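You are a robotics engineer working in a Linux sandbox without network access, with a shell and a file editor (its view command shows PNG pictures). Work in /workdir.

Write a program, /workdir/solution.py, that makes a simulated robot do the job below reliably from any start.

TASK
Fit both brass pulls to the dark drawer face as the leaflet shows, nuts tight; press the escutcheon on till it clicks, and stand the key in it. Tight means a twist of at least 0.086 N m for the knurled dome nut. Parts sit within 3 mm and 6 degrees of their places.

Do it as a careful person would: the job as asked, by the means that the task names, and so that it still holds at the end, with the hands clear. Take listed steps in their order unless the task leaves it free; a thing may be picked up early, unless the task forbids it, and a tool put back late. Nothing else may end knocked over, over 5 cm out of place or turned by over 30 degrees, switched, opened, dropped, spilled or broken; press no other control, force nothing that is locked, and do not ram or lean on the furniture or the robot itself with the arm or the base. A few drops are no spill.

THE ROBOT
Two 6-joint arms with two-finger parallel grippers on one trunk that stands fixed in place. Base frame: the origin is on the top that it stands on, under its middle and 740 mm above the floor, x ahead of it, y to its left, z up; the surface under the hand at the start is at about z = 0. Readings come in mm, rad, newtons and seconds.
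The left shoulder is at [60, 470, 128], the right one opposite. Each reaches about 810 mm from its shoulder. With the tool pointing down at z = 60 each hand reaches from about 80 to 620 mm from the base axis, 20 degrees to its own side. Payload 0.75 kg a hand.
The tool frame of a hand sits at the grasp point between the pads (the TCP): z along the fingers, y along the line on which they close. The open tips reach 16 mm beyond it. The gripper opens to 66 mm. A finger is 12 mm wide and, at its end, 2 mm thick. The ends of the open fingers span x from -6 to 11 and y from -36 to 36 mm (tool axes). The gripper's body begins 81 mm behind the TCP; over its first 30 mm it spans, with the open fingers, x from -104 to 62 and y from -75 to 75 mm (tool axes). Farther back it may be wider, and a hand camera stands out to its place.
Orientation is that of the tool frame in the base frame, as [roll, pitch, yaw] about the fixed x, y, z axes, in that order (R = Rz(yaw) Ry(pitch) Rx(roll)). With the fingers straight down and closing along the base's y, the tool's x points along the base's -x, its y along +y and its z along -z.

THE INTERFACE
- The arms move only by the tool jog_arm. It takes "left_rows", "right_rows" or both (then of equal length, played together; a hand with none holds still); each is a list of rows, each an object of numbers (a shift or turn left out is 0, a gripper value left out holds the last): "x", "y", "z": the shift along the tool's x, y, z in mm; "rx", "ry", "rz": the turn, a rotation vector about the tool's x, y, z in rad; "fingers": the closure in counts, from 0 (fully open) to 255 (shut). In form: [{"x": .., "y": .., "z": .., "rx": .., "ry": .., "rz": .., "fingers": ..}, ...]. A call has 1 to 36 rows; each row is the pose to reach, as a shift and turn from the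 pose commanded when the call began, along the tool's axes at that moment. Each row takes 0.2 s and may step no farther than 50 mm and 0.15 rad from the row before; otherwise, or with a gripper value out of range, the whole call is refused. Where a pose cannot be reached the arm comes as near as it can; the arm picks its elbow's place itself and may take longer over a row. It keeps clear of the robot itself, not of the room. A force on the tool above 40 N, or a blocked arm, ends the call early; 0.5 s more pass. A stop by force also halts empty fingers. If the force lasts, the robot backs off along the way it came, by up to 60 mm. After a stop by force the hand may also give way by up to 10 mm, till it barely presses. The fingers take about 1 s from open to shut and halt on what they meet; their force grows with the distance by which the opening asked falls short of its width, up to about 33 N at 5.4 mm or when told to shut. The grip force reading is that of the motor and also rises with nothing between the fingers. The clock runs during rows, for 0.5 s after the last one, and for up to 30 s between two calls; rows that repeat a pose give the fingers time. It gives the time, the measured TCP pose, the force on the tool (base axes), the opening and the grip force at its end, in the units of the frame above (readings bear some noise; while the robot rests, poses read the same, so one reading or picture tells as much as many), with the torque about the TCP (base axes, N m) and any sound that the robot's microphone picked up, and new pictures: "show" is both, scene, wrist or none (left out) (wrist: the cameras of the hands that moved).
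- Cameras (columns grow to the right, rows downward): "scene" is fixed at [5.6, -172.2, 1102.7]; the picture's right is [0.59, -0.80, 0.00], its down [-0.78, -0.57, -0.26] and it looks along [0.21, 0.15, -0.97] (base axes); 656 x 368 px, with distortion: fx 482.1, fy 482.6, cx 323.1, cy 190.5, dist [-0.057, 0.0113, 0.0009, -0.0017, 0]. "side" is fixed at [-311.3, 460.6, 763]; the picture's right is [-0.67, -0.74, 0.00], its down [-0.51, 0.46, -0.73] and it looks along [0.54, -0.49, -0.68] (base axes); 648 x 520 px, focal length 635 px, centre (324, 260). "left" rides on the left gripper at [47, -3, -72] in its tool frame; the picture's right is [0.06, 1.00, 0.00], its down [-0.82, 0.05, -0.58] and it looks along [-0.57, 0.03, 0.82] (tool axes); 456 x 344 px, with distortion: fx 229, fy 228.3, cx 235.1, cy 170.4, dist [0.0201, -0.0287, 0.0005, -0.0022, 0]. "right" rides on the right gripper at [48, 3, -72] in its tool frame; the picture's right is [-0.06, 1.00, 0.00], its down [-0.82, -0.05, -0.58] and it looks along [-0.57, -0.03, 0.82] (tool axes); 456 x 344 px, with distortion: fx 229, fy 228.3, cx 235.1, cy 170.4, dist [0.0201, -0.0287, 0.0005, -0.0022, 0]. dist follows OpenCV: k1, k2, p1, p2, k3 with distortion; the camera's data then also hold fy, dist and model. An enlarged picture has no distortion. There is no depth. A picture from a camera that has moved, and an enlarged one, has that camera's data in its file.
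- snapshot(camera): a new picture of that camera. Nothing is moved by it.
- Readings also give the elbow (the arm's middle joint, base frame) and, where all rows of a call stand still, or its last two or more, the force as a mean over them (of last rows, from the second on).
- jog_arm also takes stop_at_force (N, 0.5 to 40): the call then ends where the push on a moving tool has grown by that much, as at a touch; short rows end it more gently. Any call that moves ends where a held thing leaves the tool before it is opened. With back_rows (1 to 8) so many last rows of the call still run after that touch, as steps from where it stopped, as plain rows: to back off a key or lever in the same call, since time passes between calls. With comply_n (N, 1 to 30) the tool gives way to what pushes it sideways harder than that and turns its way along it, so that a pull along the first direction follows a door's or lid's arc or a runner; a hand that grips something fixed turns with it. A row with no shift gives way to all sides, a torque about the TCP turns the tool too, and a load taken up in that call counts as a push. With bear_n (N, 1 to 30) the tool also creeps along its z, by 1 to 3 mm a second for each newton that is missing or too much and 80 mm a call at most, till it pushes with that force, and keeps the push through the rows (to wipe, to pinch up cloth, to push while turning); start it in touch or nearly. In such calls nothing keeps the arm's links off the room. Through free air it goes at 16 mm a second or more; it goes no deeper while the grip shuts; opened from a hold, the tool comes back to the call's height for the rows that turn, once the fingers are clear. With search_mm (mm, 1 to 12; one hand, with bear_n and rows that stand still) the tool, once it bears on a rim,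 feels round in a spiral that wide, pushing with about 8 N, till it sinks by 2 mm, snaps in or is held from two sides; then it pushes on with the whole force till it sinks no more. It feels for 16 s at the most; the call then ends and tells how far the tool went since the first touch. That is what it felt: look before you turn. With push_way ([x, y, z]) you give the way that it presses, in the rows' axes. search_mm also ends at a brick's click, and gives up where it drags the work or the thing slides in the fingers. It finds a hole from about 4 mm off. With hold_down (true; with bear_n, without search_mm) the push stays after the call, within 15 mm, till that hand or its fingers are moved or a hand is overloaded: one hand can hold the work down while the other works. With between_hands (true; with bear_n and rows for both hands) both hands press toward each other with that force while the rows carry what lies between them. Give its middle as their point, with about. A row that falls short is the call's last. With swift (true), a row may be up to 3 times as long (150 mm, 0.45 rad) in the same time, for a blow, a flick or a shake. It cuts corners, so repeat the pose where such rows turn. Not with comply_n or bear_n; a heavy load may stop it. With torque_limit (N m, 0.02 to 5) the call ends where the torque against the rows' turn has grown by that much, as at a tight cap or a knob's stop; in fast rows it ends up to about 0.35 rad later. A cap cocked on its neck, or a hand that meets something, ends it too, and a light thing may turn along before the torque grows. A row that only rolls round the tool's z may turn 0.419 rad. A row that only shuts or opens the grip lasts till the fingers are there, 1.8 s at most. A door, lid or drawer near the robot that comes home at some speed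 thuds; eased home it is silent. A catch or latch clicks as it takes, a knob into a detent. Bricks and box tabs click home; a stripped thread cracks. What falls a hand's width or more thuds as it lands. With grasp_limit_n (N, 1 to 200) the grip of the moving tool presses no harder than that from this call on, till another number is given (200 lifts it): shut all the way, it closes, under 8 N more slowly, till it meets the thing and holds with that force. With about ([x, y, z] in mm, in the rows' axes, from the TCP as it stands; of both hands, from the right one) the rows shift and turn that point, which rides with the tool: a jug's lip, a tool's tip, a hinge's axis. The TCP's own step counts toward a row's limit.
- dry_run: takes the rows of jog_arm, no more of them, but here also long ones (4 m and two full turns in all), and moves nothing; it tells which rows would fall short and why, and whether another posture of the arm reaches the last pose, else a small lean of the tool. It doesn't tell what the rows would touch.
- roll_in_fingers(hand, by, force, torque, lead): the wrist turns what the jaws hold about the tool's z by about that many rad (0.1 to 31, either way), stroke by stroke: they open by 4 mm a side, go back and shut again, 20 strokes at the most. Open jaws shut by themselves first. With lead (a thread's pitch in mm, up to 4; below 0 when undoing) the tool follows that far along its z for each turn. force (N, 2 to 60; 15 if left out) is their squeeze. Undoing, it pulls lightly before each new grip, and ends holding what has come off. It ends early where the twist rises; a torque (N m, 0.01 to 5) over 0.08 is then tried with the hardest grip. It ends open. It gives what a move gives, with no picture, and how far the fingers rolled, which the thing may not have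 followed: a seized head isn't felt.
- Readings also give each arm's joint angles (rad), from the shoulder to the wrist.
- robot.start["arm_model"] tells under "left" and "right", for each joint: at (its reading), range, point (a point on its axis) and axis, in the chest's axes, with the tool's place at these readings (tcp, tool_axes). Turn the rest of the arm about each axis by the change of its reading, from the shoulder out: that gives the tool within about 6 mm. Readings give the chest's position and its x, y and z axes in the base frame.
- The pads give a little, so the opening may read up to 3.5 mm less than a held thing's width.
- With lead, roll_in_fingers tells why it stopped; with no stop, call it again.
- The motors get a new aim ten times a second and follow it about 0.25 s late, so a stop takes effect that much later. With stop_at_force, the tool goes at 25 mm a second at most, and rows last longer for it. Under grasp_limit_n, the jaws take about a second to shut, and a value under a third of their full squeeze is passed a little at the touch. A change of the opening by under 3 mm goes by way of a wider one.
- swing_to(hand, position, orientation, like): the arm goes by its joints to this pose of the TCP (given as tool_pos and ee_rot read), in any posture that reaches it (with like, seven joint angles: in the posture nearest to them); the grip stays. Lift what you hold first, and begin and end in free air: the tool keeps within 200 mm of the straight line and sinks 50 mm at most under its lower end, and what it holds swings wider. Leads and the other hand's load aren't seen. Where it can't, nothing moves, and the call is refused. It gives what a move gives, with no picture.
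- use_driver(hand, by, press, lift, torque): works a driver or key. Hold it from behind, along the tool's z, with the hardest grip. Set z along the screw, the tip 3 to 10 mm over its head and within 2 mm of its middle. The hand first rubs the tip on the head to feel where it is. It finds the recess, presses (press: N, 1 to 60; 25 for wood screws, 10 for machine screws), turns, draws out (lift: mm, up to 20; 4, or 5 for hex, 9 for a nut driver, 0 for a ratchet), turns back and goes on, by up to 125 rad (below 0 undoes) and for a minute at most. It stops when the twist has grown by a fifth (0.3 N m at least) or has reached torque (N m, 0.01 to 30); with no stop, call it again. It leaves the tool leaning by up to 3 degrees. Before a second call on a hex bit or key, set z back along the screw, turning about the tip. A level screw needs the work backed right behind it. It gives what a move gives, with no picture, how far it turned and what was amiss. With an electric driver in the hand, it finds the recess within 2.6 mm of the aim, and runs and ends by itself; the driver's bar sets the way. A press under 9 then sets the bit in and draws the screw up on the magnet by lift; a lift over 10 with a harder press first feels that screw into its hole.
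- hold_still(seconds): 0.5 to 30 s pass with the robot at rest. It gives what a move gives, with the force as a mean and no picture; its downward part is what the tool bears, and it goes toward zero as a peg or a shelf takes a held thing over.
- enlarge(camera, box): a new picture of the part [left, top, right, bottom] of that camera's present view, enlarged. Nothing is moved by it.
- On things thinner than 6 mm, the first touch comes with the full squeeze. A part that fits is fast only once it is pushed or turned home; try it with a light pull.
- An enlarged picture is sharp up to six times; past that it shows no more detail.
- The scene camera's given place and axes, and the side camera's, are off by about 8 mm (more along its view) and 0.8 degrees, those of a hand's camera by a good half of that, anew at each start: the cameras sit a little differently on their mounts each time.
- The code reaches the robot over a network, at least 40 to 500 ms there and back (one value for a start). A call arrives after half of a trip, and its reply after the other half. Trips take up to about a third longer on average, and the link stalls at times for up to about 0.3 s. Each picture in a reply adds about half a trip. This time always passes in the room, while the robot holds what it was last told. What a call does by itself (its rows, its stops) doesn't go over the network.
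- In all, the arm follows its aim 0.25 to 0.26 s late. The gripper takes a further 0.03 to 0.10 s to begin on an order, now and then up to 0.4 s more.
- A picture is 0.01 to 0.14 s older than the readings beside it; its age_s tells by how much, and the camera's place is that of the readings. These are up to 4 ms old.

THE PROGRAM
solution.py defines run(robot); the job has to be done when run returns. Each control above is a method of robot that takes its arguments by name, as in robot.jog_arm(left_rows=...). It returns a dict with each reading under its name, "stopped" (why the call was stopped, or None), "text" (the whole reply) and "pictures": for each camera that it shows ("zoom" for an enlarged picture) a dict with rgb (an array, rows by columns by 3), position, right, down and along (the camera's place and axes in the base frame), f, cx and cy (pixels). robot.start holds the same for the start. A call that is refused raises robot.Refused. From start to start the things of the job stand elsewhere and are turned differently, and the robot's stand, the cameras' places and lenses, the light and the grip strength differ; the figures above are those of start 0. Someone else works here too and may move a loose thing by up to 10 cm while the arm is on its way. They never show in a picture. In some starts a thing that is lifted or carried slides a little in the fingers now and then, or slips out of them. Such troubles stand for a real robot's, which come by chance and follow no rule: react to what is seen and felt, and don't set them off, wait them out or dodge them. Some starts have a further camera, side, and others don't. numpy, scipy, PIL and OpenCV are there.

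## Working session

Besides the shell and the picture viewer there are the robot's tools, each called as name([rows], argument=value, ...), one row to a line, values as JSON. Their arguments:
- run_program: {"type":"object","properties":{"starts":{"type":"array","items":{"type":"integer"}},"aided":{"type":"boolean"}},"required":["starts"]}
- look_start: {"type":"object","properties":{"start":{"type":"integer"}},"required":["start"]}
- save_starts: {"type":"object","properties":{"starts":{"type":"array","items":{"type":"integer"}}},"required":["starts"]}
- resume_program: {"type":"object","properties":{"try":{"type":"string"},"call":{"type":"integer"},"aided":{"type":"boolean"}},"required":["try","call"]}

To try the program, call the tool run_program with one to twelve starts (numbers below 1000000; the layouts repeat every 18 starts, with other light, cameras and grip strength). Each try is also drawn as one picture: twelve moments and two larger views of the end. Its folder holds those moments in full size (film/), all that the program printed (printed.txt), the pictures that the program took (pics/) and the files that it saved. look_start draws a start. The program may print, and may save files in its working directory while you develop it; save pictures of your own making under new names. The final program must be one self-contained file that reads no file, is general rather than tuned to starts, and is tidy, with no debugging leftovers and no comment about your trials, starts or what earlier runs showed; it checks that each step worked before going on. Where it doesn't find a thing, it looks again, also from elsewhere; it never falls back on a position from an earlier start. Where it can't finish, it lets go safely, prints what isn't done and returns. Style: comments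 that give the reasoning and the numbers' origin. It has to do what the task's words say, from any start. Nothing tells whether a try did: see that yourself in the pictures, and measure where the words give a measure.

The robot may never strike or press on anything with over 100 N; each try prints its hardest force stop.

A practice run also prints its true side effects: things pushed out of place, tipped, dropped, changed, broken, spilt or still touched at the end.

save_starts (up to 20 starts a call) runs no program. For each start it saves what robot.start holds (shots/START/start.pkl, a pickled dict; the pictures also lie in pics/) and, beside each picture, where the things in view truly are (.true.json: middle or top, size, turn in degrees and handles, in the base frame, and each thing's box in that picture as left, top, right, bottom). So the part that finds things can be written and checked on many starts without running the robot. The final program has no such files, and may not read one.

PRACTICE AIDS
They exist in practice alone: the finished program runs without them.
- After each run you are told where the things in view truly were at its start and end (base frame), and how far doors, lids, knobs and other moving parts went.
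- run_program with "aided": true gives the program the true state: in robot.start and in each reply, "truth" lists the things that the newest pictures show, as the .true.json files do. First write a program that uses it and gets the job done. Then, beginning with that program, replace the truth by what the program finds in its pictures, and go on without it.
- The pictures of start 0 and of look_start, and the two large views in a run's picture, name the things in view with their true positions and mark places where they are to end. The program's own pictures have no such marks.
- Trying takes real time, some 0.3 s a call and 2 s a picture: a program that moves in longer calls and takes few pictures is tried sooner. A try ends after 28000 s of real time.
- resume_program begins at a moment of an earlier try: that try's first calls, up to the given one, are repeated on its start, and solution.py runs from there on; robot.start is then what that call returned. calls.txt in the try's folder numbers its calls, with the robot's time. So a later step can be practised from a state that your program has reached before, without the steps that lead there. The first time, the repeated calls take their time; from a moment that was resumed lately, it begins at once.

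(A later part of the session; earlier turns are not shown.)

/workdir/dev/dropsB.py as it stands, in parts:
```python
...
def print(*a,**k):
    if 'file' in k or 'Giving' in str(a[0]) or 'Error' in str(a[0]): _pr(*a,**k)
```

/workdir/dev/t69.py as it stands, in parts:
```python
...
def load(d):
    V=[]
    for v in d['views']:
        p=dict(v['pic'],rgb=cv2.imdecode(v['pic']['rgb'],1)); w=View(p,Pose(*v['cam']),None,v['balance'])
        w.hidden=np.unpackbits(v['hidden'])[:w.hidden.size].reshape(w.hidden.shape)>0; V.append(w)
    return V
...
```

run_program(starts=[148,149,150,151,152,153,154,155,156,157], aided=false)

```text
start 148: the program ran to its end; ended at 1697 s after 1002 calls; force stops 0; side effects: none; picture: runs/040_start148/film.png
truly, at the start (base frame, mm): brass backplate middle [272.0, 385.0, 22.0], turned -90.0 degrees; brass bail middle [353.0, 222.0, 18.0], turned 126.0 degrees; brass backplate middle [347.0, 365.0, 22.0], turned -83.0 degrees; brass bail middle [176.0, 335.0, 3.0], turned -17.0 degrees; brass pivot collar middle [141.0, -58.0, 6.0], turned 47.0 degrees; brass pivot collar middle [178.0, -342.0, 6.0], turned 42.0 degrees; brass pivot collar middle [91.0, -92.0, 6.0], turned -157.0 degrees; brass pivot collar middle [184.0, -260.0, 6.0], turned 39.0 degrees; steel drawer key middle [363.0, -356.0, 41.0], turned -90.0 degrees; knurled dome nut middle [384.0, 77.0, 7.0], turned 140.0 degrees; knurled dome nut middle [476.0, -215.0, 7.0], turned 20.0 degrees; knurled dome nut middle [294.0, -351.0, 16.0], turned -23.0 degrees; knurled dome nut middle [110.0, -271.0, 7.0], turned -1.0 degrees; brass escutcheon middle [311.0, -265.0, 10.0], turned -94.0 degrees; magnifying glass middle [630.0, -460.0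, 9.0], turned -115.0 degrees; brasses leaflet middle [535.0, 40.0, 133.0], turned -97.0 degrees
truly, at the end (base frame, mm): brass backplate middle [322.0, 106.0, 39.0], turned -90.0 degrees; brass bail middle [299.0, -105.0, 40.0], turned -90.0 degrees; brass backplate middle [321.0, -106.0, 39.0], turned -90.0 degrees; brass bail middle [300.0, 105.0, 40.0], turned -90.0 degrees; brass pivot collar middle [319.0, 144.0, 44.0], turned 85.0 degrees; brass pivot collar middle [319.0, -144.0, 44.0], turned 27.0 degrees; brass pivot collar middle [319.0, 67.0, 44.0], turned -156.0 degrees; brass pivot collar middle [319.0, -68.0, 44.0], turned 33.0 degrees; steel drawer key middle [326.0, 0.0, 48.0], turned -91.0 degrees; knurled dome nut middle [319.0, 143.0, 58.0], turned 41.0 degrees; knurled dome nut middle [319.0, 67.0, 58.0], turned 132.0 degrees; knurled dome nut middle [319.0, -143.0, 58.0], turned 108.0 degrees; knurled dome nut middle [319.0, -67.0, 58.0], turned 91.0 degrees; brass escutcheon middle [328.0, 0.0, 37.0], turned -91.0 degrees; work gloves middle [598.0, 449.0, 13.0], turned -70.0 degrees; magnifying glass middle [630.0, -460.0, 9.0], turned -115.0 degrees
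Trying again, as the bail lies beside its seat.
Trying again, as the bail lies beside its seat.

start 149: the program ran to its end; ended at 1808 s after 1089 calls; force stops 0; side effects: none; picture: runs/040_start149/film.png
truly, at the start (base frame, mm): brass backplate middle [222.0, 371.0, 22.0], turned -99.0 degrees; brass bail middle [147.0, 175.0, 3.0], turned -165.0 degrees; brass backplate middle [326.0, 370.0, 19.0], turned -84.0 degrees; brass bail middle [330.0, 235.0, 17.0], turned -78.0 degrees; brass pivot collar middle [213.0, -253.0, 15.0], turned -92.0 degrees; brass pivot collar middle [195.0, -476.0, 6.0], turned -75.0 degrees; brass pivot collar middle [236.0, -357.0, 15.0], turned -12.0 degrees; brass pivot collar middle [341.0, -97.0, 6.0], turned 13.0 degrees; steel drawer key middle [313.0, -356.0, 41.0], turned -90.0 degrees; knurled dome nut middle [334.0, -53.0, 7.0], turned 119.0 degrees; knurled dome nut middle [192.0, -20.0, 7.0], turned -122.0 degrees; knurled dome nut middle [348.0, -190.0, 7.0], turned -30.0 degrees; knurled dome nut middle [147.0, -196.0, 7.0], turned 162.0 degrees; brass escutcheon middle [311.0, -251.0, 20.0], turned -80.0 degrees; brasses leaflet middle [496.0, -2.0, 133.0], turned -96.0 degrees
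truly, at the end (base frame, mm): brass backplate middle [271.0, -106.0, 39.0], turned -90.0 degrees; brass bail middle [249.0, -105.0, 40.0], turned -90.0 degrees; brass backplate middle [271.0, 105.0, 39.0], turned -90.0 degrees; brass bail middle [250.0, 104.0, 40.0], turned -89.0 degrees; brass pivot collar middle [269.0, 67.0, 44.0], turned -130.0 degrees; brass pivot collar middle [269.0, -68.0, 44.0], turned -97.0 degrees; brass pivot collar middle [269.0, -143.0, 44.0], turned 15.0 degrees; steel drawer key middle [276.0, -1.0, 48.0], turned -91.0 degrees; knurled dome nut middle [269.0, 67.0, 58.0], turned 5.0 degrees; knurled dome nut middle [269.0, 143.0, 58.0], turned 138.0 degrees; knurled dome nut middle [269.0, -67.0, 58.0], turned 74.0 degrees; knurled dome nut middle [269.0, -143.0, 58.0], turned -59.0 degrees; brass escutcheon middle [278.0, 0.0, 37.0], turned -90.0 degrees; work gloves middle [548.0, 449.0, 13.0], turned -70.0 degrees; magnifying glass middle [580.0, -460.0, 9.0], turned -115.0 degrees
Trying again, as the bail has slipped in the fingers.
Trying again, as the right arm stopped: stopped in row 1 (right hand): the held thing left the tool; the commanded pose is now the measured one.

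start 150: the program ran to its end; ended at 1723 s after 967 calls; force stops 0; side effects: none; picture: runs/040_start150/film.png
truly, at the start (base frame, mm): brass backplate middle [275.0, 436.0, 22.0], turned -95.0 degrees; brass bail middle [361.0, 308.0, 22.0], turned 23.0 degrees; brass backplate middle [357.0, 435.0, 22.0], turned -90.0 degrees; brass bail middle [188.0, 298.0, 3.0], turned -104.0 degrees; brass pivot collar middle [163.0, -267.0, 6.0], turned 21.0 degrees; brass pivot collar middle [208.0, -98.0, 6.0], turned -67.0 degrees; brass pivot collar middle [435.0, -323.0, 6.0], turned 17.0 degrees; steel drawer key middle [363.0, -306.0, 41.0], turned -90.0 degrees; knurled dome nut middle [258.0, -216.0, 16.0], turned -56.0 degrees; knurled dome nut middle [122.0, -146.0, 7.0], turned -180.0 degrees; knurled dome nut middle [195.0, -210.0, 7.0], turned -2.0 degrees; knurled dome nut middle [208.0, -171.0, 7.0], turned -100.0 degrees; brass escutcheon middle [309.0, -231.0, 10.0], turned -71.0 degrees; brasses leaflet middle [504.0, 27.0, 133.0], turned -91.0 degrees
truly, at the end (base frame, mm): brass backplate middle [321.0, -56.0, 39.0], turned -90.0 degrees; brass bail middle [300.0, 154.0, 40.0], turned -90.0 degrees; brass backplate middle [321.0, 155.0, 39.0], turned -90.0 degrees; brass bail middle [300.0, -57.0, 40.0], turned -89.0 degrees; brass pivot collar middle [319.0, -17.0, 44.0], turned 19.0 degrees; brass pivot collar middle [320.0, 117.0, 44.0], turned 23.0 degrees; brass pivot collar middle [319.0, 193.0, 44.0], turned 37.0 degrees; brass pivot collar middle [319.0, -94.0, 44.0], turned 77.0 degrees; steel drawer key middle [326.0, 49.0, 48.0], turned -90.0 degrees; knurled dome nut middle [319.0, -93.0, 58.0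], turned 67.0 degrees; knurled dome nut middle [319.0, 193.0, 58.0], turned -83.0 degrees; knurled dome nut middle [319.0, -17.0, 58.0], turned 128.0 degrees; knurled dome nut middle [319.0, 117.0, 58.0], turned -160.0 degrees; brass escutcheon middle [329.0, 50.0, 37.0], turned -91.0 degrees; work gloves middle [598.0, 499.0, 13.0], turned -70.0 degrees; magnifying glass middle [630.0, -410.0, 9.0], turned -115.0 degrees

start 151: the program ran to its end; ended at 2235 s after 1117 calls; force stops 0; side effects: none; picture: runs/040_start151/film.png
truly, at the start (base frame, mm): brass backplate middle [272.0, 285.0, 22.0], turned -90.0 degrees; brass bail middle [168.0, 32.0, 3.0], turned 64.0 degrees; brass backplate middle [369.0, 271.0, 21.0], turned -85.0 degrees; brass bail middle [190.0, 286.0, 7.0], turned -6.0 degrees; brass pivot collar middle [391.0, -99.0, 6.0], turned 159.0 degrees; brass pivot collar middle [213.0, -170.0, 6.0], turned -93.0 degrees; brass pivot collar middle [294.0, -368.0, 15.0], turned -99.0 degrees; brass pivot collar middle [315.0, -428.0, 15.0], turned 178.0 degrees; steel drawer key middle [363.0, -456.0, 41.0], turned -90.0 degrees; knurled dome nut middle [37.0, -330.0, 7.0], turned 2.0 degrees; knurled dome nut middle [195.0, -277.0, 7.0], turned -77.0 degrees; knurled dome nut middle [541.0, -407.0, 7.0], turned 40.0 degrees; knurled dome nut middle [475.0, -457.0, 7.0], turned 104.0 degrees; brass escutcheon middle [362.0, -350.0, 20.0], turned -95.0 degrees; brasses leaflet middle [563.0, -97.0, 133.0], turned -83.0 degrees; magnifying glass middle [630.0, -560.0, 9.0], turned -115.0 degrees
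truly, at the end (base frame, mm): brass backplate middle [321.0, 5.0, 39.0], turned -90.0 degrees; brass bail middle [299.0, -205.0, 40.0], turned -90.0 degrees; brass backplate middle [321.0, -205.0, 39.0], turned -90.0 degrees; brass bail middle [300.0, 5.0, 40.0], turned -90.0 degrees; brass pivot collar middle [319.0, -33.0, 44.0], turned 36.0 degrees; brass pivot collar middle [319.0, -168.0, 44.0], turned -109.0 degrees; brass pivot collar middle [319.0, 42.0, 44.0], turned -81.0 degrees; brass pivot collar middle [319.0, -243.0, 44.0], turned -142.0 degrees; steel drawer key middle [327.0, -101.0, 48.0], turned -91.0 degrees; knurled dome nut middle [319.0, -33.0, 58.0], turned 163.0 degrees; knurled dome nut middle [319.0, 43.0, 58.0], turned -168.0 degrees; knurled dome nut middle [319.0, -167.0, 58.0], turned -160.0 degrees; knurled dome nut middle [319.0, -243.0, 58.0], turned -33.0 degrees; brass escutcheon middle [328.0, -100.0, 37.0], turned -91.0 degrees; work gloves middle [598.0, 349.0, 13.0], turned -70.0 degrees; magnifying glass middle [630.0, -560.0, 9.0], turned -115.0 degrees
Trying again, as the backplate is not where it was seen.
Trying again, as the bail lies beside its seat.
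Trying again, as the right arm stopped: stopped in row 8 (right hand): the held thing left the tool; the commanded pose is now the measured one.
Trying again, as the collar has shifted in the fingers.
Trying again, as the fingers land on something beside the nut.

start 152: the program ran to its end; ended at 1731 s after 945 calls; force stops 0; side effects: none; picture: runs/040_start152/film.png
truly, at the start (base frame, mm): brass backplate middle [273.0, 373.0, 22.0], turned -87.0 degrees; brass bail middle [161.0, 65.0, 3.0], turned 67.0 degrees; brass backplate middle [381.0, 368.0, 19.0], turned -85.0 degrees; brass bail middle [178.0, 193.0, 3.0], turned -169.0 degrees; brass pivot collar middle [290.0, -372.0, 15.0], turned 159.0 degrees; brass pivot collar middle [308.0, -189.0, 6.0], turned -91.0 degrees; brass pivot collar middle [193.0, -414.0, 6.0], turned 110.0 degrees; brass pivot collar middle [497.0, -290.0, 6.0], turned 56.0 degrees; steel drawer key middle [363.0, -356.0, 41.0], turned -90.0 degrees; knurled dome nut middle [240.0, -70.0, 7.0], turned -177.0 degrees; knurled dome nut middle [375.0, -68.0, 7.0], turned 7.0 degrees; knurled dome nut middle [174.0, -335.0, 7.0], turned -94.0 degrees; brass escutcheon middle [291.0, -301.0, 10.0], turned -117.0 degrees; brasses leaflet middle [535.0, -9.0, 133.0], turned -86.0 degrees
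truly, at the end (base frame, mm): brass backplate middle [321.0, 105.0, 39.0], turned -90.0 degrees; brass bail middle [300.0, -105.0, 40.0], turned -90.0 degrees; brass backplate middle [321.0, -105.0, 39.0], turned -90.0 degrees; brass bail middle [299.0, 104.0, 40.0], turned -89.0 degrees; brass pivot collar middle [319.0, -68.0, 44.0], turned -176.0 degrees; brass pivot collar middle [320.0, -143.0, 44.0], turned 117.0 degrees; brass pivot collar middle [319.0, 67.0, 44.0], turned -11.0 degrees; steel drawer key middle [326.0, 0.0, 48.0], turned -91.0 degrees; knurled dome nut middle [319.0, 67.0, 58.0], turned -87.0 degrees; knurled dome nut middle [319.0, 143.0, 58.0], turned 52.0 degrees; knurled dome nut middle [319.0, -143.0, 58.0], turned 64.0 degrees; knurled dome nut middle [319.0, -67.0, 58.0], turned -100.0 degrees; brass escutcheon middle [328.0, 0.0, 37.0], turned -91.0 degrees; work gloves middle [598.0, 449.0, 13.0], turned -70.0 degrees; magnifying glass middle [630.0, -460.0, 9.0], turned -115.0 degrees

start 153: the program ran to its end; ended at 1919 s after 1107 calls; force stops 0; side effects: none; picture: runs/040_start153/film.png
truly, at the start (base frame, mm): brass backplate middle [222.0, 435.0, 22.0], turned -90.0 degrees; brass bail middle [200.0, 268.0, 15.0], turned 131.0 degrees; brass backplate middle [303.0, 421.0, 22.0], turned -103.0 degrees; brass bail middle [107.0, 293.0, 3.0], turned 91.0 degrees; brass pivot collar middle [184.0, 129.0, 6.0], turned -64.0 degrees; brass pivot collar middle [378.0, -330.0, 6.0], turned 20.0 degrees; brass pivot collar middle [31.0, -273.0, 6.0], turned 101.0 degrees; brass pivot collar middle [239.0, -426.0, 6.0], turned 161.0 degrees; steel drawer key middle [313.0, -306.0, 41.0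], turned -90.0 degrees; knurled dome nut middle [134.0, -174.0, 7.0], turned -84.0 degrees; knurled dome nut middle [60.0, -122.0, 7.0], turned -20.0 degrees; knurled dome nut middle [347.0, -12.0, 7.0], turned -53.0 degrees; knurled dome nut middle [176.0, -158.0, 16.0], turned -179.0 degrees; brass escutcheon middle [243.0, -249.0, 10.0], turned -92.0 degrees; brasses leaflet middle [494.0, 44.0, 133.0], turned -85.0 degrees; work gloves middle [548.0, 499.0, 13.0], turned -70.0 degrees
truly, at the end (base frame, mm): brass backplate middle [271.0, -55.0, 39.0], turned -90.0 degrees; brass bail middle [249.0, -55.0, 40.0], turned -89.0 degrees; brass backplate middle [271.0, 155.0, 39.0], turned -90.0 degrees; brass bail middle [250.0, 154.0, 40.0], turned -90.0 degrees; brass pivot collar middle [269.0, 193.0, 44.0], turned 60.0 degrees; brass pivot collar middle [269.0, -17.0, 44.0], turned 114.0 degrees; brass pivot collar middle [269.0, 116.0, 44.0], turned 116.0 degrees; brass pivot collar middle [269.0, -94.0, 44.0], turned -144.0 degrees; steel drawer key middle [275.0, 50.0, 48.0], turned -91.0 degrees; knurled dome nut middle [269.0, -93.0, 58.0], turned 26.0 degrees; knurled dome nut middle [269.0, 117.0, 58.0], turned -38.0 degrees; knurled dome nut middle [269.0, 193.0, 58.0], turned 165.0 degrees; knurled dome nut middle [269.0, -17.0, 58.0], turned 11.0 degrees; brass escutcheon middle [279.0, 50.0, 37.0], turned -91.0 degrees; work gloves middle [548.0, 499.0, 13.0], turned -70.0 degrees; magnifying glass middle [580.0, -410.0, 9.0], turned -115.0 degrees
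Trying again, as the bail lies beside its seat.

start 154: the program ran to its end; ended at 1940 s after 954 calls; force stops 0; side effects: none; picture: runs/040_start154/film.png
truly, at the start (base frame, mm): brass backplate middle [269.0, 370.0, 22.0], turned -91.0 degrees; brass bail middle [179.0, 64.0, 3.0], turned 169.0 degrees; brass backplate middle [354.0, 371.0, 22.0], turned -83.0 degrees; brass bail middle [182.0, 300.0, 3.0], turned 129.0 degrees; brass pivot collar middle [401.0, -268.0, 15.0], turned -77.0 degrees; brass pivot collar middle [232.0, -3.0, 6.0], turned 178.0 degrees; brass pivot collar middle [431.0, -185.0, 6.0], turned -69.0 degrees; brass pivot collar middle [72.0, -205.0, 6.0], turned 0.0 degrees; steel drawer key middle [363.0, -356.0, 41.0], turned -90.0 degrees; knurled dome nut middle [124.0, -292.0, 7.0], turned 80.0 degrees; knurled dome nut middle [132.0, -19.0, 7.0], turned -41.0 degrees; knurled dome nut middle [381.0, -32.0, 7.0], turned 122.0 degrees; knurled dome nut middle [354.0, -463.0, 7.0], turned 69.0 degrees; brass escutcheon middle [297.0, -280.0, 10.0], turned -125.0 degrees; brasses leaflet middle [579.0, 60.0, 133.0], turned -91.0 degrees; magnifying glass middle [630.0, -460.0, 9.0], turned -115.0 degrees
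truly, at the end (base frame, mm): brass backplate middle [320.0, -105.0, 39.0], turned -90.0 degrees; brass bail middle [299.0, -105.0, 40.0], turned -91.0 degrees; brass backplate middle [321.0, 105.0, 39.0], turned -90.0 degrees; brass bail middle [299.0, 105.0, 40.0], turned -90.0 degrees; brass pivot collar middle [319.0, -143.0, 44.0], turned -17.0 degrees; brass pivot collar middle [319.0, 143.0, 44.0], turned 125.0 degrees; brass pivot collar middle [319.0, 66.0, 44.0], turned -83.0 degrees; brass pivot collar middle [319.0, -67.0, 44.0], turned -34.0 degrees; steel drawer key middle [326.0, 1.0, 48.0], turned -90.0 degrees; knurled dome nut middle [319.0, -67.0, 58.0], turned 159.0 degrees; knurled dome nut middle [319.0, 143.0, 58.0], turned 140.0 degrees; knurled dome nut middle [319.0, 67.0, 58.0], turned 99.0 degrees; knurled dome nut middle [319.0, -143.0, 58.0], turned -113.0 degrees; brass escutcheon middle [328.0, 0.0, 37.0], turned -91.0 degrees; work gloves middle [598.0, 449.0, 13.0], turned -70.0 degrees; magnifying glass middle [630.0, -460.0, 9.0], turned -115.0 degrees
Trying again, as the backplate is not where it was seen.

start 155: the program ran to its end; ended at 2172 s after 1155 calls; force stops 0; side effects: none; picture: runs/040_start155/film.png
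truly, at the start (base frame, mm): brass backplate middle [275.0, 420.0, 22.0], turned -94.0 degrees; brass bail middle [193.0, 65.0, 3.0], turned -32.0 degrees; brass backplate middle [366.0, 417.0, 22.0], turned -82.0 degrees; brass bail middle [343.0, 247.0, 9.0], turned 7.0 degrees; brass pivot collar middle [235.0, -3.0, 6.0], turned 73.0 degrees; brass pivot collar middle [407.0, -441.0, 6.0], turned 157.0 degrees; brass pivot collar middle [96.0, -16.0, 6.0], turned -86.0 degrees; brass pivot collar middle [322.0, -416.0, 6.0], turned -13.0 degrees; steel drawer key middle [363.0, -306.0, 41.0], turned -90.0 degrees; knurled dome nut middle [414.0, -10.0, 7.0], turned -97.0 degrees; knurled dome nut middle [476.0, -322.0, 7.0], turned -10.0 degrees; knurled dome nut middle [120.0, -355.0, 7.0], turned -77.0 degrees; knurled dome nut middle [193.0, -101.0, 7.0], turned 101.0 degrees; brass escutcheon middle [283.0, -220.0, 10.0], turned -56.0 degrees; brasses leaflet middle [581.0, 56.0, 133.0], turned -84.0 degrees; work gloves middle [598.0, 499.0, 13.0], turned -70.0 degrees
truly, at the end (base frame, mm): brass backplate middle [321.0, 155.0, 39.0], turned -90.0 degrees; brass bail middle [299.0, -55.0, 40.0], turned -90.0 degrees; brass backplate middle [320.0, -55.0, 39.0], turned -90.0 degrees; brass bail middle [300.0, 154.0, 40.0], turned -89.0 degrees; brass pivot collar middle [319.0, 192.0, 44.0], turned 20.0 degrees; brass pivot collar middle [319.0, -94.0, 44.0], turned -180.0 degrees; brass pivot collar middle [319.0, 117.0, 44.0], turned 30.0 degrees; brass pivot collar middle [319.0, -17.0, 44.0], turned 35.0 degrees; steel drawer key middle [328.0, 51.0, 48.0], turned -90.0 degrees; knurled dome nut middle [319.0, 193.0, 58.0], turned -168.0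 degrees; knurled dome nut middle [319.0, -93.0, 58.0], turned 156.0 degrees; knurled dome nut middle [319.0, -17.0, 58.0], turned 118.0 degrees; knurled dome nut middle [319.0, 117.0, 58.0], turned 162.0 degrees; brass escutcheon middle [329.0, 50.0, 37.0], turned -91.0 degrees; work gloves middle [598.0, 499.0, 13.0], turned -70.0 degrees; magnifying glass middle [630.0, -410.0, 9.0], turned -115.0 degrees
Trying again, as the fingers land on something beside the escutcheon.
Trying again, as the escutcheon has slipped in the fingers.
Trying again, as the left arm stopped: stopped in row 1 (left hand): the held thing left the tool; the commanded pose is now the measured one.

start 156: the program ran to its end; ended at 1755 s after 969 calls; force stops 0; side effects: none; picture: runs/040_start156/film.png
truly, at the start (base frame, mm): brass backplate middle [287.0, 468.0, 21.0], turned -92.0 degrees; brass bail middle [210.0, 180.0, 3.0], turned -80.0 degrees; brass backplate middle [367.0, 467.0, 22.0], turned -95.0 degrees; brass bail middle [227.0, 344.0, 15.0], turned -36.0 degrees; brass pivot collar middle [213.0, 7.0, 6.0], turned -173.0 degrees; brass pivot collar middle [98.0, -208.0, 6.0], turned -42.0 degrees; brass pivot collar middle [162.0, -350.0, 6.0], turned 28.0 degrees; brass pivot collar middle [497.0, -252.0, 6.0], turned 71.0 degrees; steel drawer key middle [363.0, -256.0, 41.0], turned -90.0 degrees; knurled dome nut middle [409.0, 63.0, 7.0], turned -60.0 degrees; knurled dome nut middle [277.0, -98.0, 7.0], turned -114.0 degrees; knurled dome nut middle [75.0, -58.0, 7.0], turned -86.0 degrees; knurled dome nut middle [399.0, 21.0, 7.0], turned 98.0 degrees; brass escutcheon middle [358.0, -208.0, 10.0], turned -92.0 degrees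; brasses leaflet middle [557.0, 113.0, 133.0], turned -84.0 degrees
truly, at the end (base frame, mm): brass backplate middle [322.0, -6.0, 39.0], turned -90.0 degrees; brass bail middle [300.0, -5.0, 40.0], turned -90.0 degrees; brass backplate middle [321.0, 205.0, 39.0], turned -90.0 degrees; brass bail middle [299.0, 205.0, 40.0], turned -90.0 degrees; brass pivot collar middle [319.0, 244.0, 44.0], turned -156.0 degrees; brass pivot collar middle [319.0, 167.0, 44.0], turned -180.0 degrees; brass pivot collar middle [319.0, -43.0, 44.0], turned -55.0 degrees; brass pivot collar middle [319.0, 33.0, 44.0], turned 143.0 degrees; steel drawer key middle [327.0, 101.0, 48.0], turned -91.0 degrees; knurled dome nut middle [319.0, 33.0, 58.0], turned 158.0 degrees; knurled dome nut middle [319.0, -43.0, 58.0], turned 163.0 degrees; knurled dome nut middle [319.0, 167.0, 58.0], turned 59.0 degrees; knurled dome nut middle [319.0, 243.0, 58.0], turned -27.0 degrees; brass escutcheon middle [329.0, 100.0, 37.0], turned -91.0 degrees; work gloves middle [598.0, 549.0, 13.0], turned -70.0 degrees; magnifying glass middle [630.0, -360.0, 9.0], turned -115.0 degrees

start 157: the program ran to its end; ended at 2420 s after 1252 calls; force stops 0; side effects: none; picture: runs/040_start157/film.png
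truly, at the start (base frame, mm): brass backplate middle [286.0, 371.0, 21.0], turned -92.0 degrees; brass bail middle [370.0, 244.0, 12.0], turned 131.0 degrees; brass backplate middle [379.0, 371.0, 19.0], turned -89.0 degrees; brass bail middle [198.0, 389.0, 3.0], turned -90.0 degrees; brass pivot collar middle [427.0, -16.0, 6.0], turned -89.0 degrees; brass pivot collar middle [432.0, -64.0, 6.0], turned 130.0 degrees; brass pivot collar middle [212.0, -221.0, 8.0], turned 90.0 degrees; brass pivot collar middle [137.0, -180.0, 6.0], turned 55.0 degrees; steel drawer key middle [363.0, -356.0, 41.0], turned -90.0 degrees; knurled dome nut middle [189.0, -280.0, 7.0], turned -83.0 degrees; knurled dome nut middle [274.0, -380.0, 16.0], turned 0.0 degrees; knurled dome nut middle [101.0, -334.0, 7.0], turned -173.0 degrees; knurled dome nut middle [228.0, -37.0, 7.0], turned 68.0 degrees; brass escutcheon middle [304.0, -319.0, 10.0], turned -82.0 degrees; brasses leaflet middle [583.0, -89.0, 133.0], turned -85.0 degrees; work gloves middle [598.0, 449.0, 13.0], turned -70.0 degrees
truly, at the end (base frame, mm): brass backplate middle [321.0, 104.0, 39.0], turned -90.0 degrees; brass bail middle [300.0, -104.0, 40.0], turned -91.0 degrees; brass backplate middle [321.0, -106.0, 39.0], turned -90.0 degrees; brass bail middle [300.0, 105.0, 40.0], turned -90.0 degrees; brass pivot collar middle [320.0, 143.0, 44.0], turned -29.0 degrees; brass pivot collar middle [319.0, 67.0, 44.0], turned 179.0 degrees; brass pivot collar middle [319.0, -68.0, 44.0], turned 12.0 degrees; brass pivot collar middle [319.0, -144.0, 44.0], turned 47.0 degrees; steel drawer key middle [326.0, 0.0, 48.0], turned -90.0 degrees; knurled dome nut middle [319.0, 67.0, 58.0], turned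 -60.0 degrees; knurled dome nut middle [319.0, -143.0, 58.0], turned -175.0 degrees; knurled dome nut middle [319.0, -67.0, 58.0], turned -13.0 degrees; knurled dome nut middle [319.0, 143.0, 58.0], turned -168.0 degrees; brass escutcheon middle [329.0, 0.0, 37.0], turned -90.0 degrees; work gloves middle [598.0, 449.0, 13.0], turned -70.0 degrees; magnifying glass middle [630.0, -460.0, 9.0], turned -115.0 degrees
Trying again, as the fingers shut to 0.0 mm, which is not a backplate.
Trying again, as the fingers shut to 0.0 mm, which is not a backplate.
Trying again, as the left arm stopped: stopped in row 1 (left hand): the held thing left the tool; the commanded pose is now the measured one.
Trying again, as the fingers shut to 0.1 mm, which is not a bail.
Trying again, as the fingers land on something beside the bail.
Trying again, as the bail is not where it was seen.
```

```bash
cd /workdir && ls runs/040_start149 runs/040_start149/film | head -40; for s in 148 149 150 151 152 153 154 155 156 157; do echo "== $s: $(grep -c . runs/040_start$s/printed.txt) printed; clicks: $(grep -ci click runs/040_start$s/calls.txt); thuds: $(grep -ci thud runs/040_start$s/calls.txt); cracks: $(grep -ci crack runs/040_start$s/calls.txt)"; done; tail -3 runs/040_start149/calls.txt | cut -c1-250
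```

```text
runs/040_start149:
calls.txt
film
film.png
pics
printed.txt
solution.py

runs/040_start149/film:
00_0s.png
01_50s.png
02_105s.png
03_174s.png
04_278s.png
05_427s.png
06_663s.png
07_821s.png
08_1017s.png
09_1250s.png
10_1544s.png
11_1808s.png
== 148: 2 printed; clicks: 0; thuds: 0; cracks: 0
== 149: 2 printed; clicks: 0; thuds: 0; cracks: 0
== 150: 0 printed; clicks: 0; thuds: 0; cracks: 0
== 151: 5 printed; clicks: 0; thuds: 0; cracks: 0
== 152: 0 printed; clicks: 0; thuds: 0; cracks: 0
== 153: 1 printed; clicks: 0; thuds: 0; cracks: 0
== 154: 1 printed; clicks: 0; thuds: 0; cracks: 0
== 155: 3 printed; clicks: 0; thuds: 0; cracks: 0
== 156: 0 printed; clicks: 0; thuds: 0; cracks: 0
== 157: 6 printed; clicks: 0; thuds: 0; cracks: 0
1087 1802.5 s swing_to
1088 1803.4 s swing_to
1089 1808.3 s jog_arm
```

View /workdir/runs/040_start149/film.png

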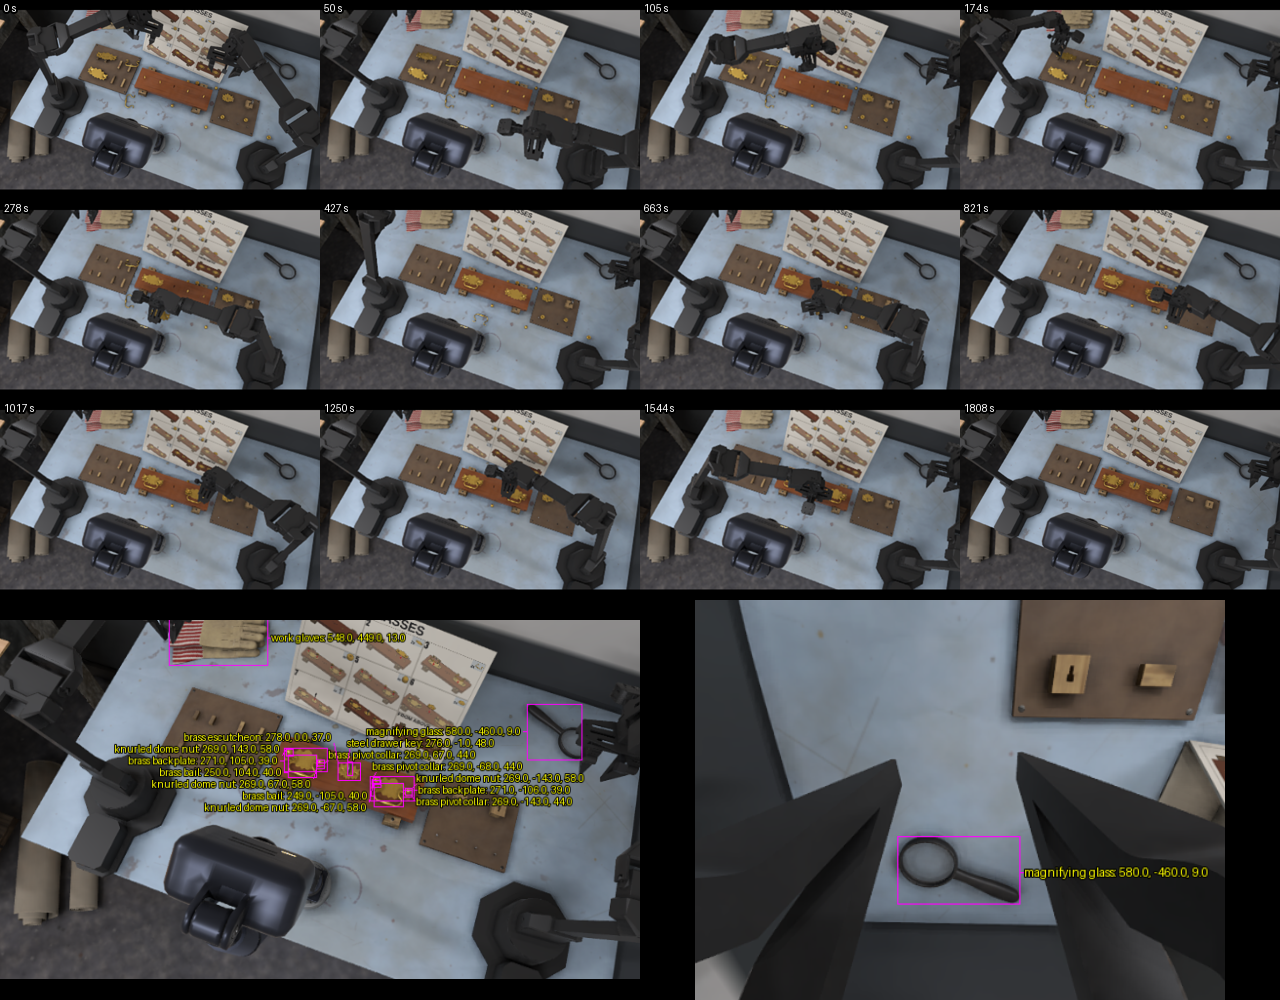

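View /workdir/runs/040_start152/film.png

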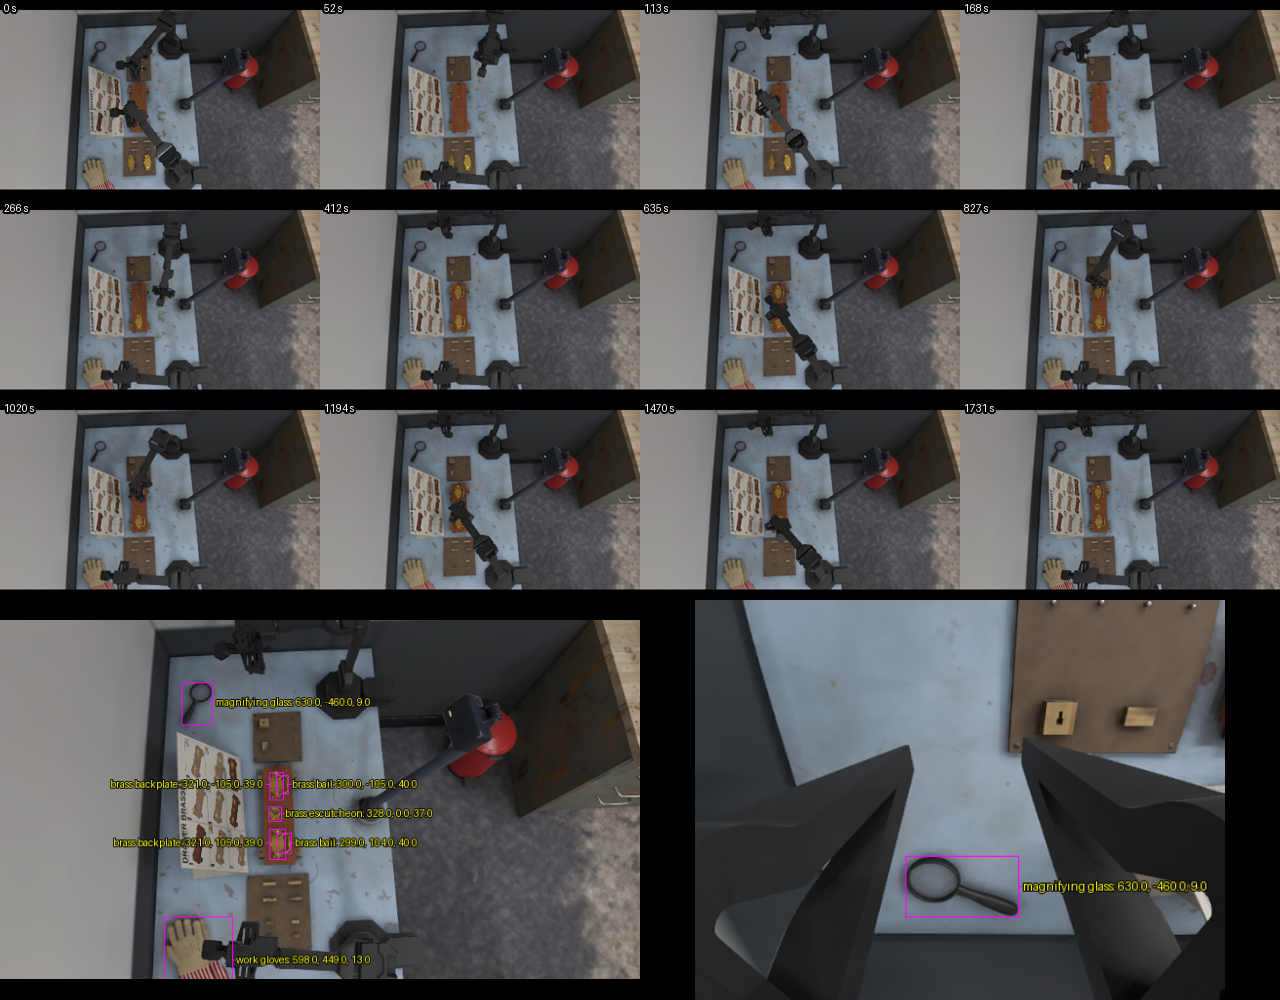

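```bash
cd /workdir && ls runs/040_start149/pics | tail -12; ls runs/040_start149/pics | wc -l; ls runs/040_start152/pics | tail -6; f=$(ls runs/040_start149/pics/*.json | tail -1); cat $f | head -c 700
```

```text
883_right.json
883_right.png
884_zoom.json
884_zoom.png
886_zoom.json
886_zoom.png
890_zoom.json
890_zoom.png
907_zoom.json
907_zoom.png
914_zoom.json
914_zoom.png
352
966_zoom.json
966_zoom.png
982_zoom.json
982_zoom.png
991_zoom.json
991_zoom.png
{"position": [358.0, 25.9, 177.9], "right": [-0.9904, -0.1305, 0.0476], "down": [-0.0823, 0.8276, 0.5553], "along": [-0.1118, 0.546, -0.8303], "f": 901.7, "cx": 240.5, "cy": 258.5, "age_s": 0.022}
```

```bash
cd /workdir && cat > /tmp/stud.py <<'E'
import glob,json,numpy as np,cv2,os
rows=[]
for s,x in ((149,269),(152,319)):
    P=np.array([x,143,46.]); tiles=[]
    for f in sorted(glob.glob(f'runs/040_start{s}/pics/*.json'),key=lambda f:int(os.path.basename(f).split('_')[0])):
        try: c=json.load(open(f))
        except Exception: continue
        if 'position' not in c: continue
        d=P-c['position']; z=d@c['along']
        if z<=0 or z>330: continue
        u=c['cx']+c['f']*(d@c['right'])/z; v=c['cy']+c['f']*(d@c['down'])/z
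        im=cv2.imread(f[:-5]+'.png'); h,w=im.shape[:2]; r=int(28*c['f']/z)
        if not(r*.5<u<w-r*.5 and r*.5<v<h-r*.5): continue
        t=cv2.resize(cv2.getRectSubPix(im,(2*r,2*r),(float(u),float(v))),(200,200),interpolation=cv2.INTER_CUBIC)
        cv2.putText(t,f'{s} '+os.path.basename(f)[:-5],(3,14),0,.45,(0,255,255),1); tiles.append(t)
    print(s,len(tiles)); tiles=tiles[-14:]; tiles+=[np.zeros((200,200,3),np.uint8)]*(14-len(tiles))
    rows+=[np.hstack(tiles[:7]),np.hstack(tiles[7:])]
cv2.imwrite('pics/stud143.png',np.vstack(rows))
E
python /tmp/stud.py
```

```text
149 44
152 30
```

View /workdir/pics/stud143.png

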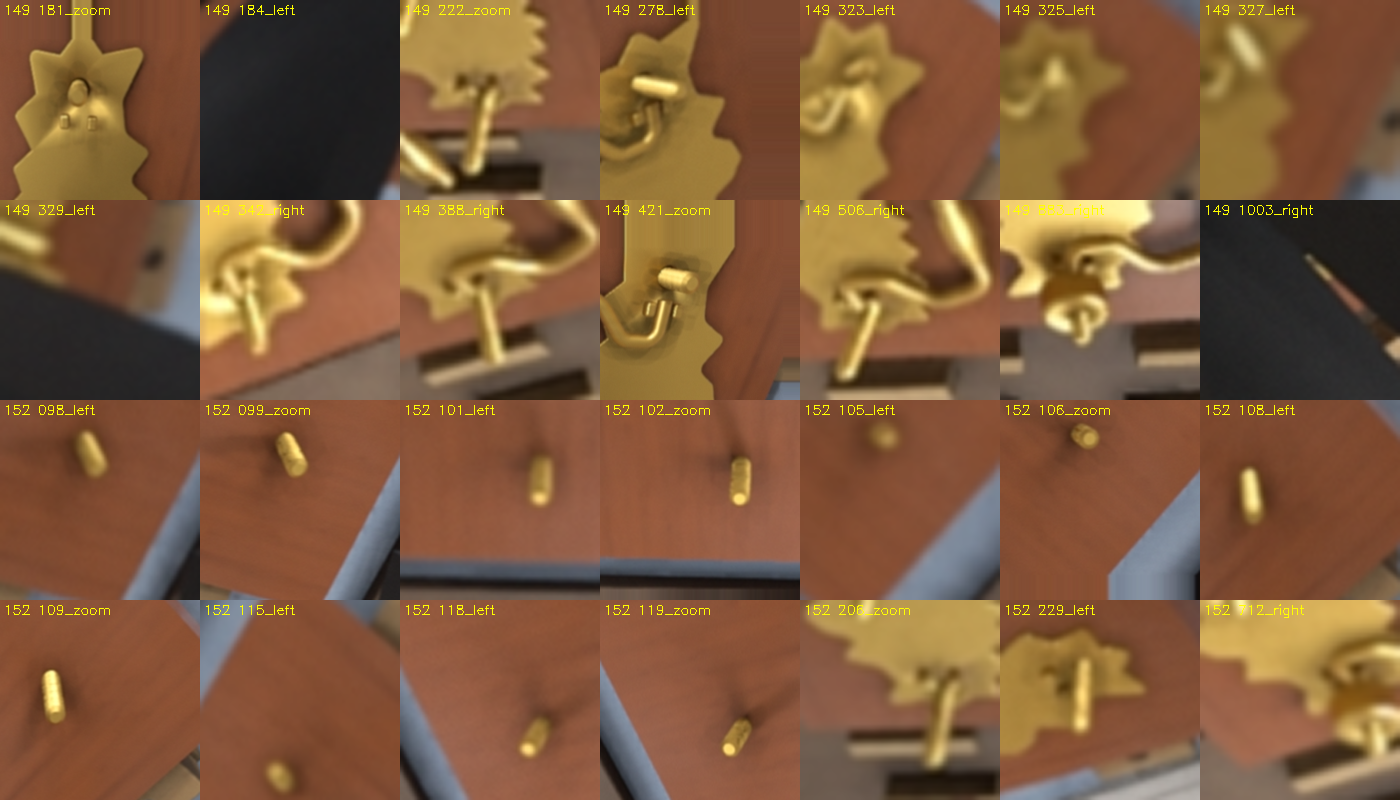

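```bash
cd /workdir && cmp solution.py runs/040_start157/solution.py && cmp solution.py v/solution_040.py && echo identical; grep -nE "^(import|from) " solution.py; grep -lE "Not done|Giving up" runs/040_start*/printed.txt | wc -l; cat runs/040_start*/printed.txt | sed 's/stopped in row.*held thing left.*/part left the fingers/; s/[0-9.]* mm/N mm/' | sort | uniq -c | sort -rn
```

```text
identical
18:import copy
19:import re
20:from functools import cached_property, partial
21:from itertools import product
23:import cv2
24:import numpy as np
25:from scipy.spatial.transform import Rotation
0
      4 Trying again, as the bail lies beside its seat.
      2 Trying again, as the right arm stopped: part left the fingers
      2 Trying again, as the left arm stopped: part left the fingers
      2 Trying again, as the fingers shut to N mm, which is not a backplate.
      2 Trying again, as the backplate is not where it was seen.
      1 Trying again, as the fingers shut to N mm, which is not a bail.
      1 Trying again, as the fingers land on something beside the nut.
      1 Trying again, as the fingers land on something beside the escutcheon.
      1 Trying again, as the fingers land on something beside the bail.
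      1 Trying again, as the escutcheon has slipped in the fingers.
      1 Trying again, as the collar has shifted in the fingers.
      1 Trying again, as the bail is not where it was seen.
      1 Trying again, as the bail has slipped in the fingers.
```

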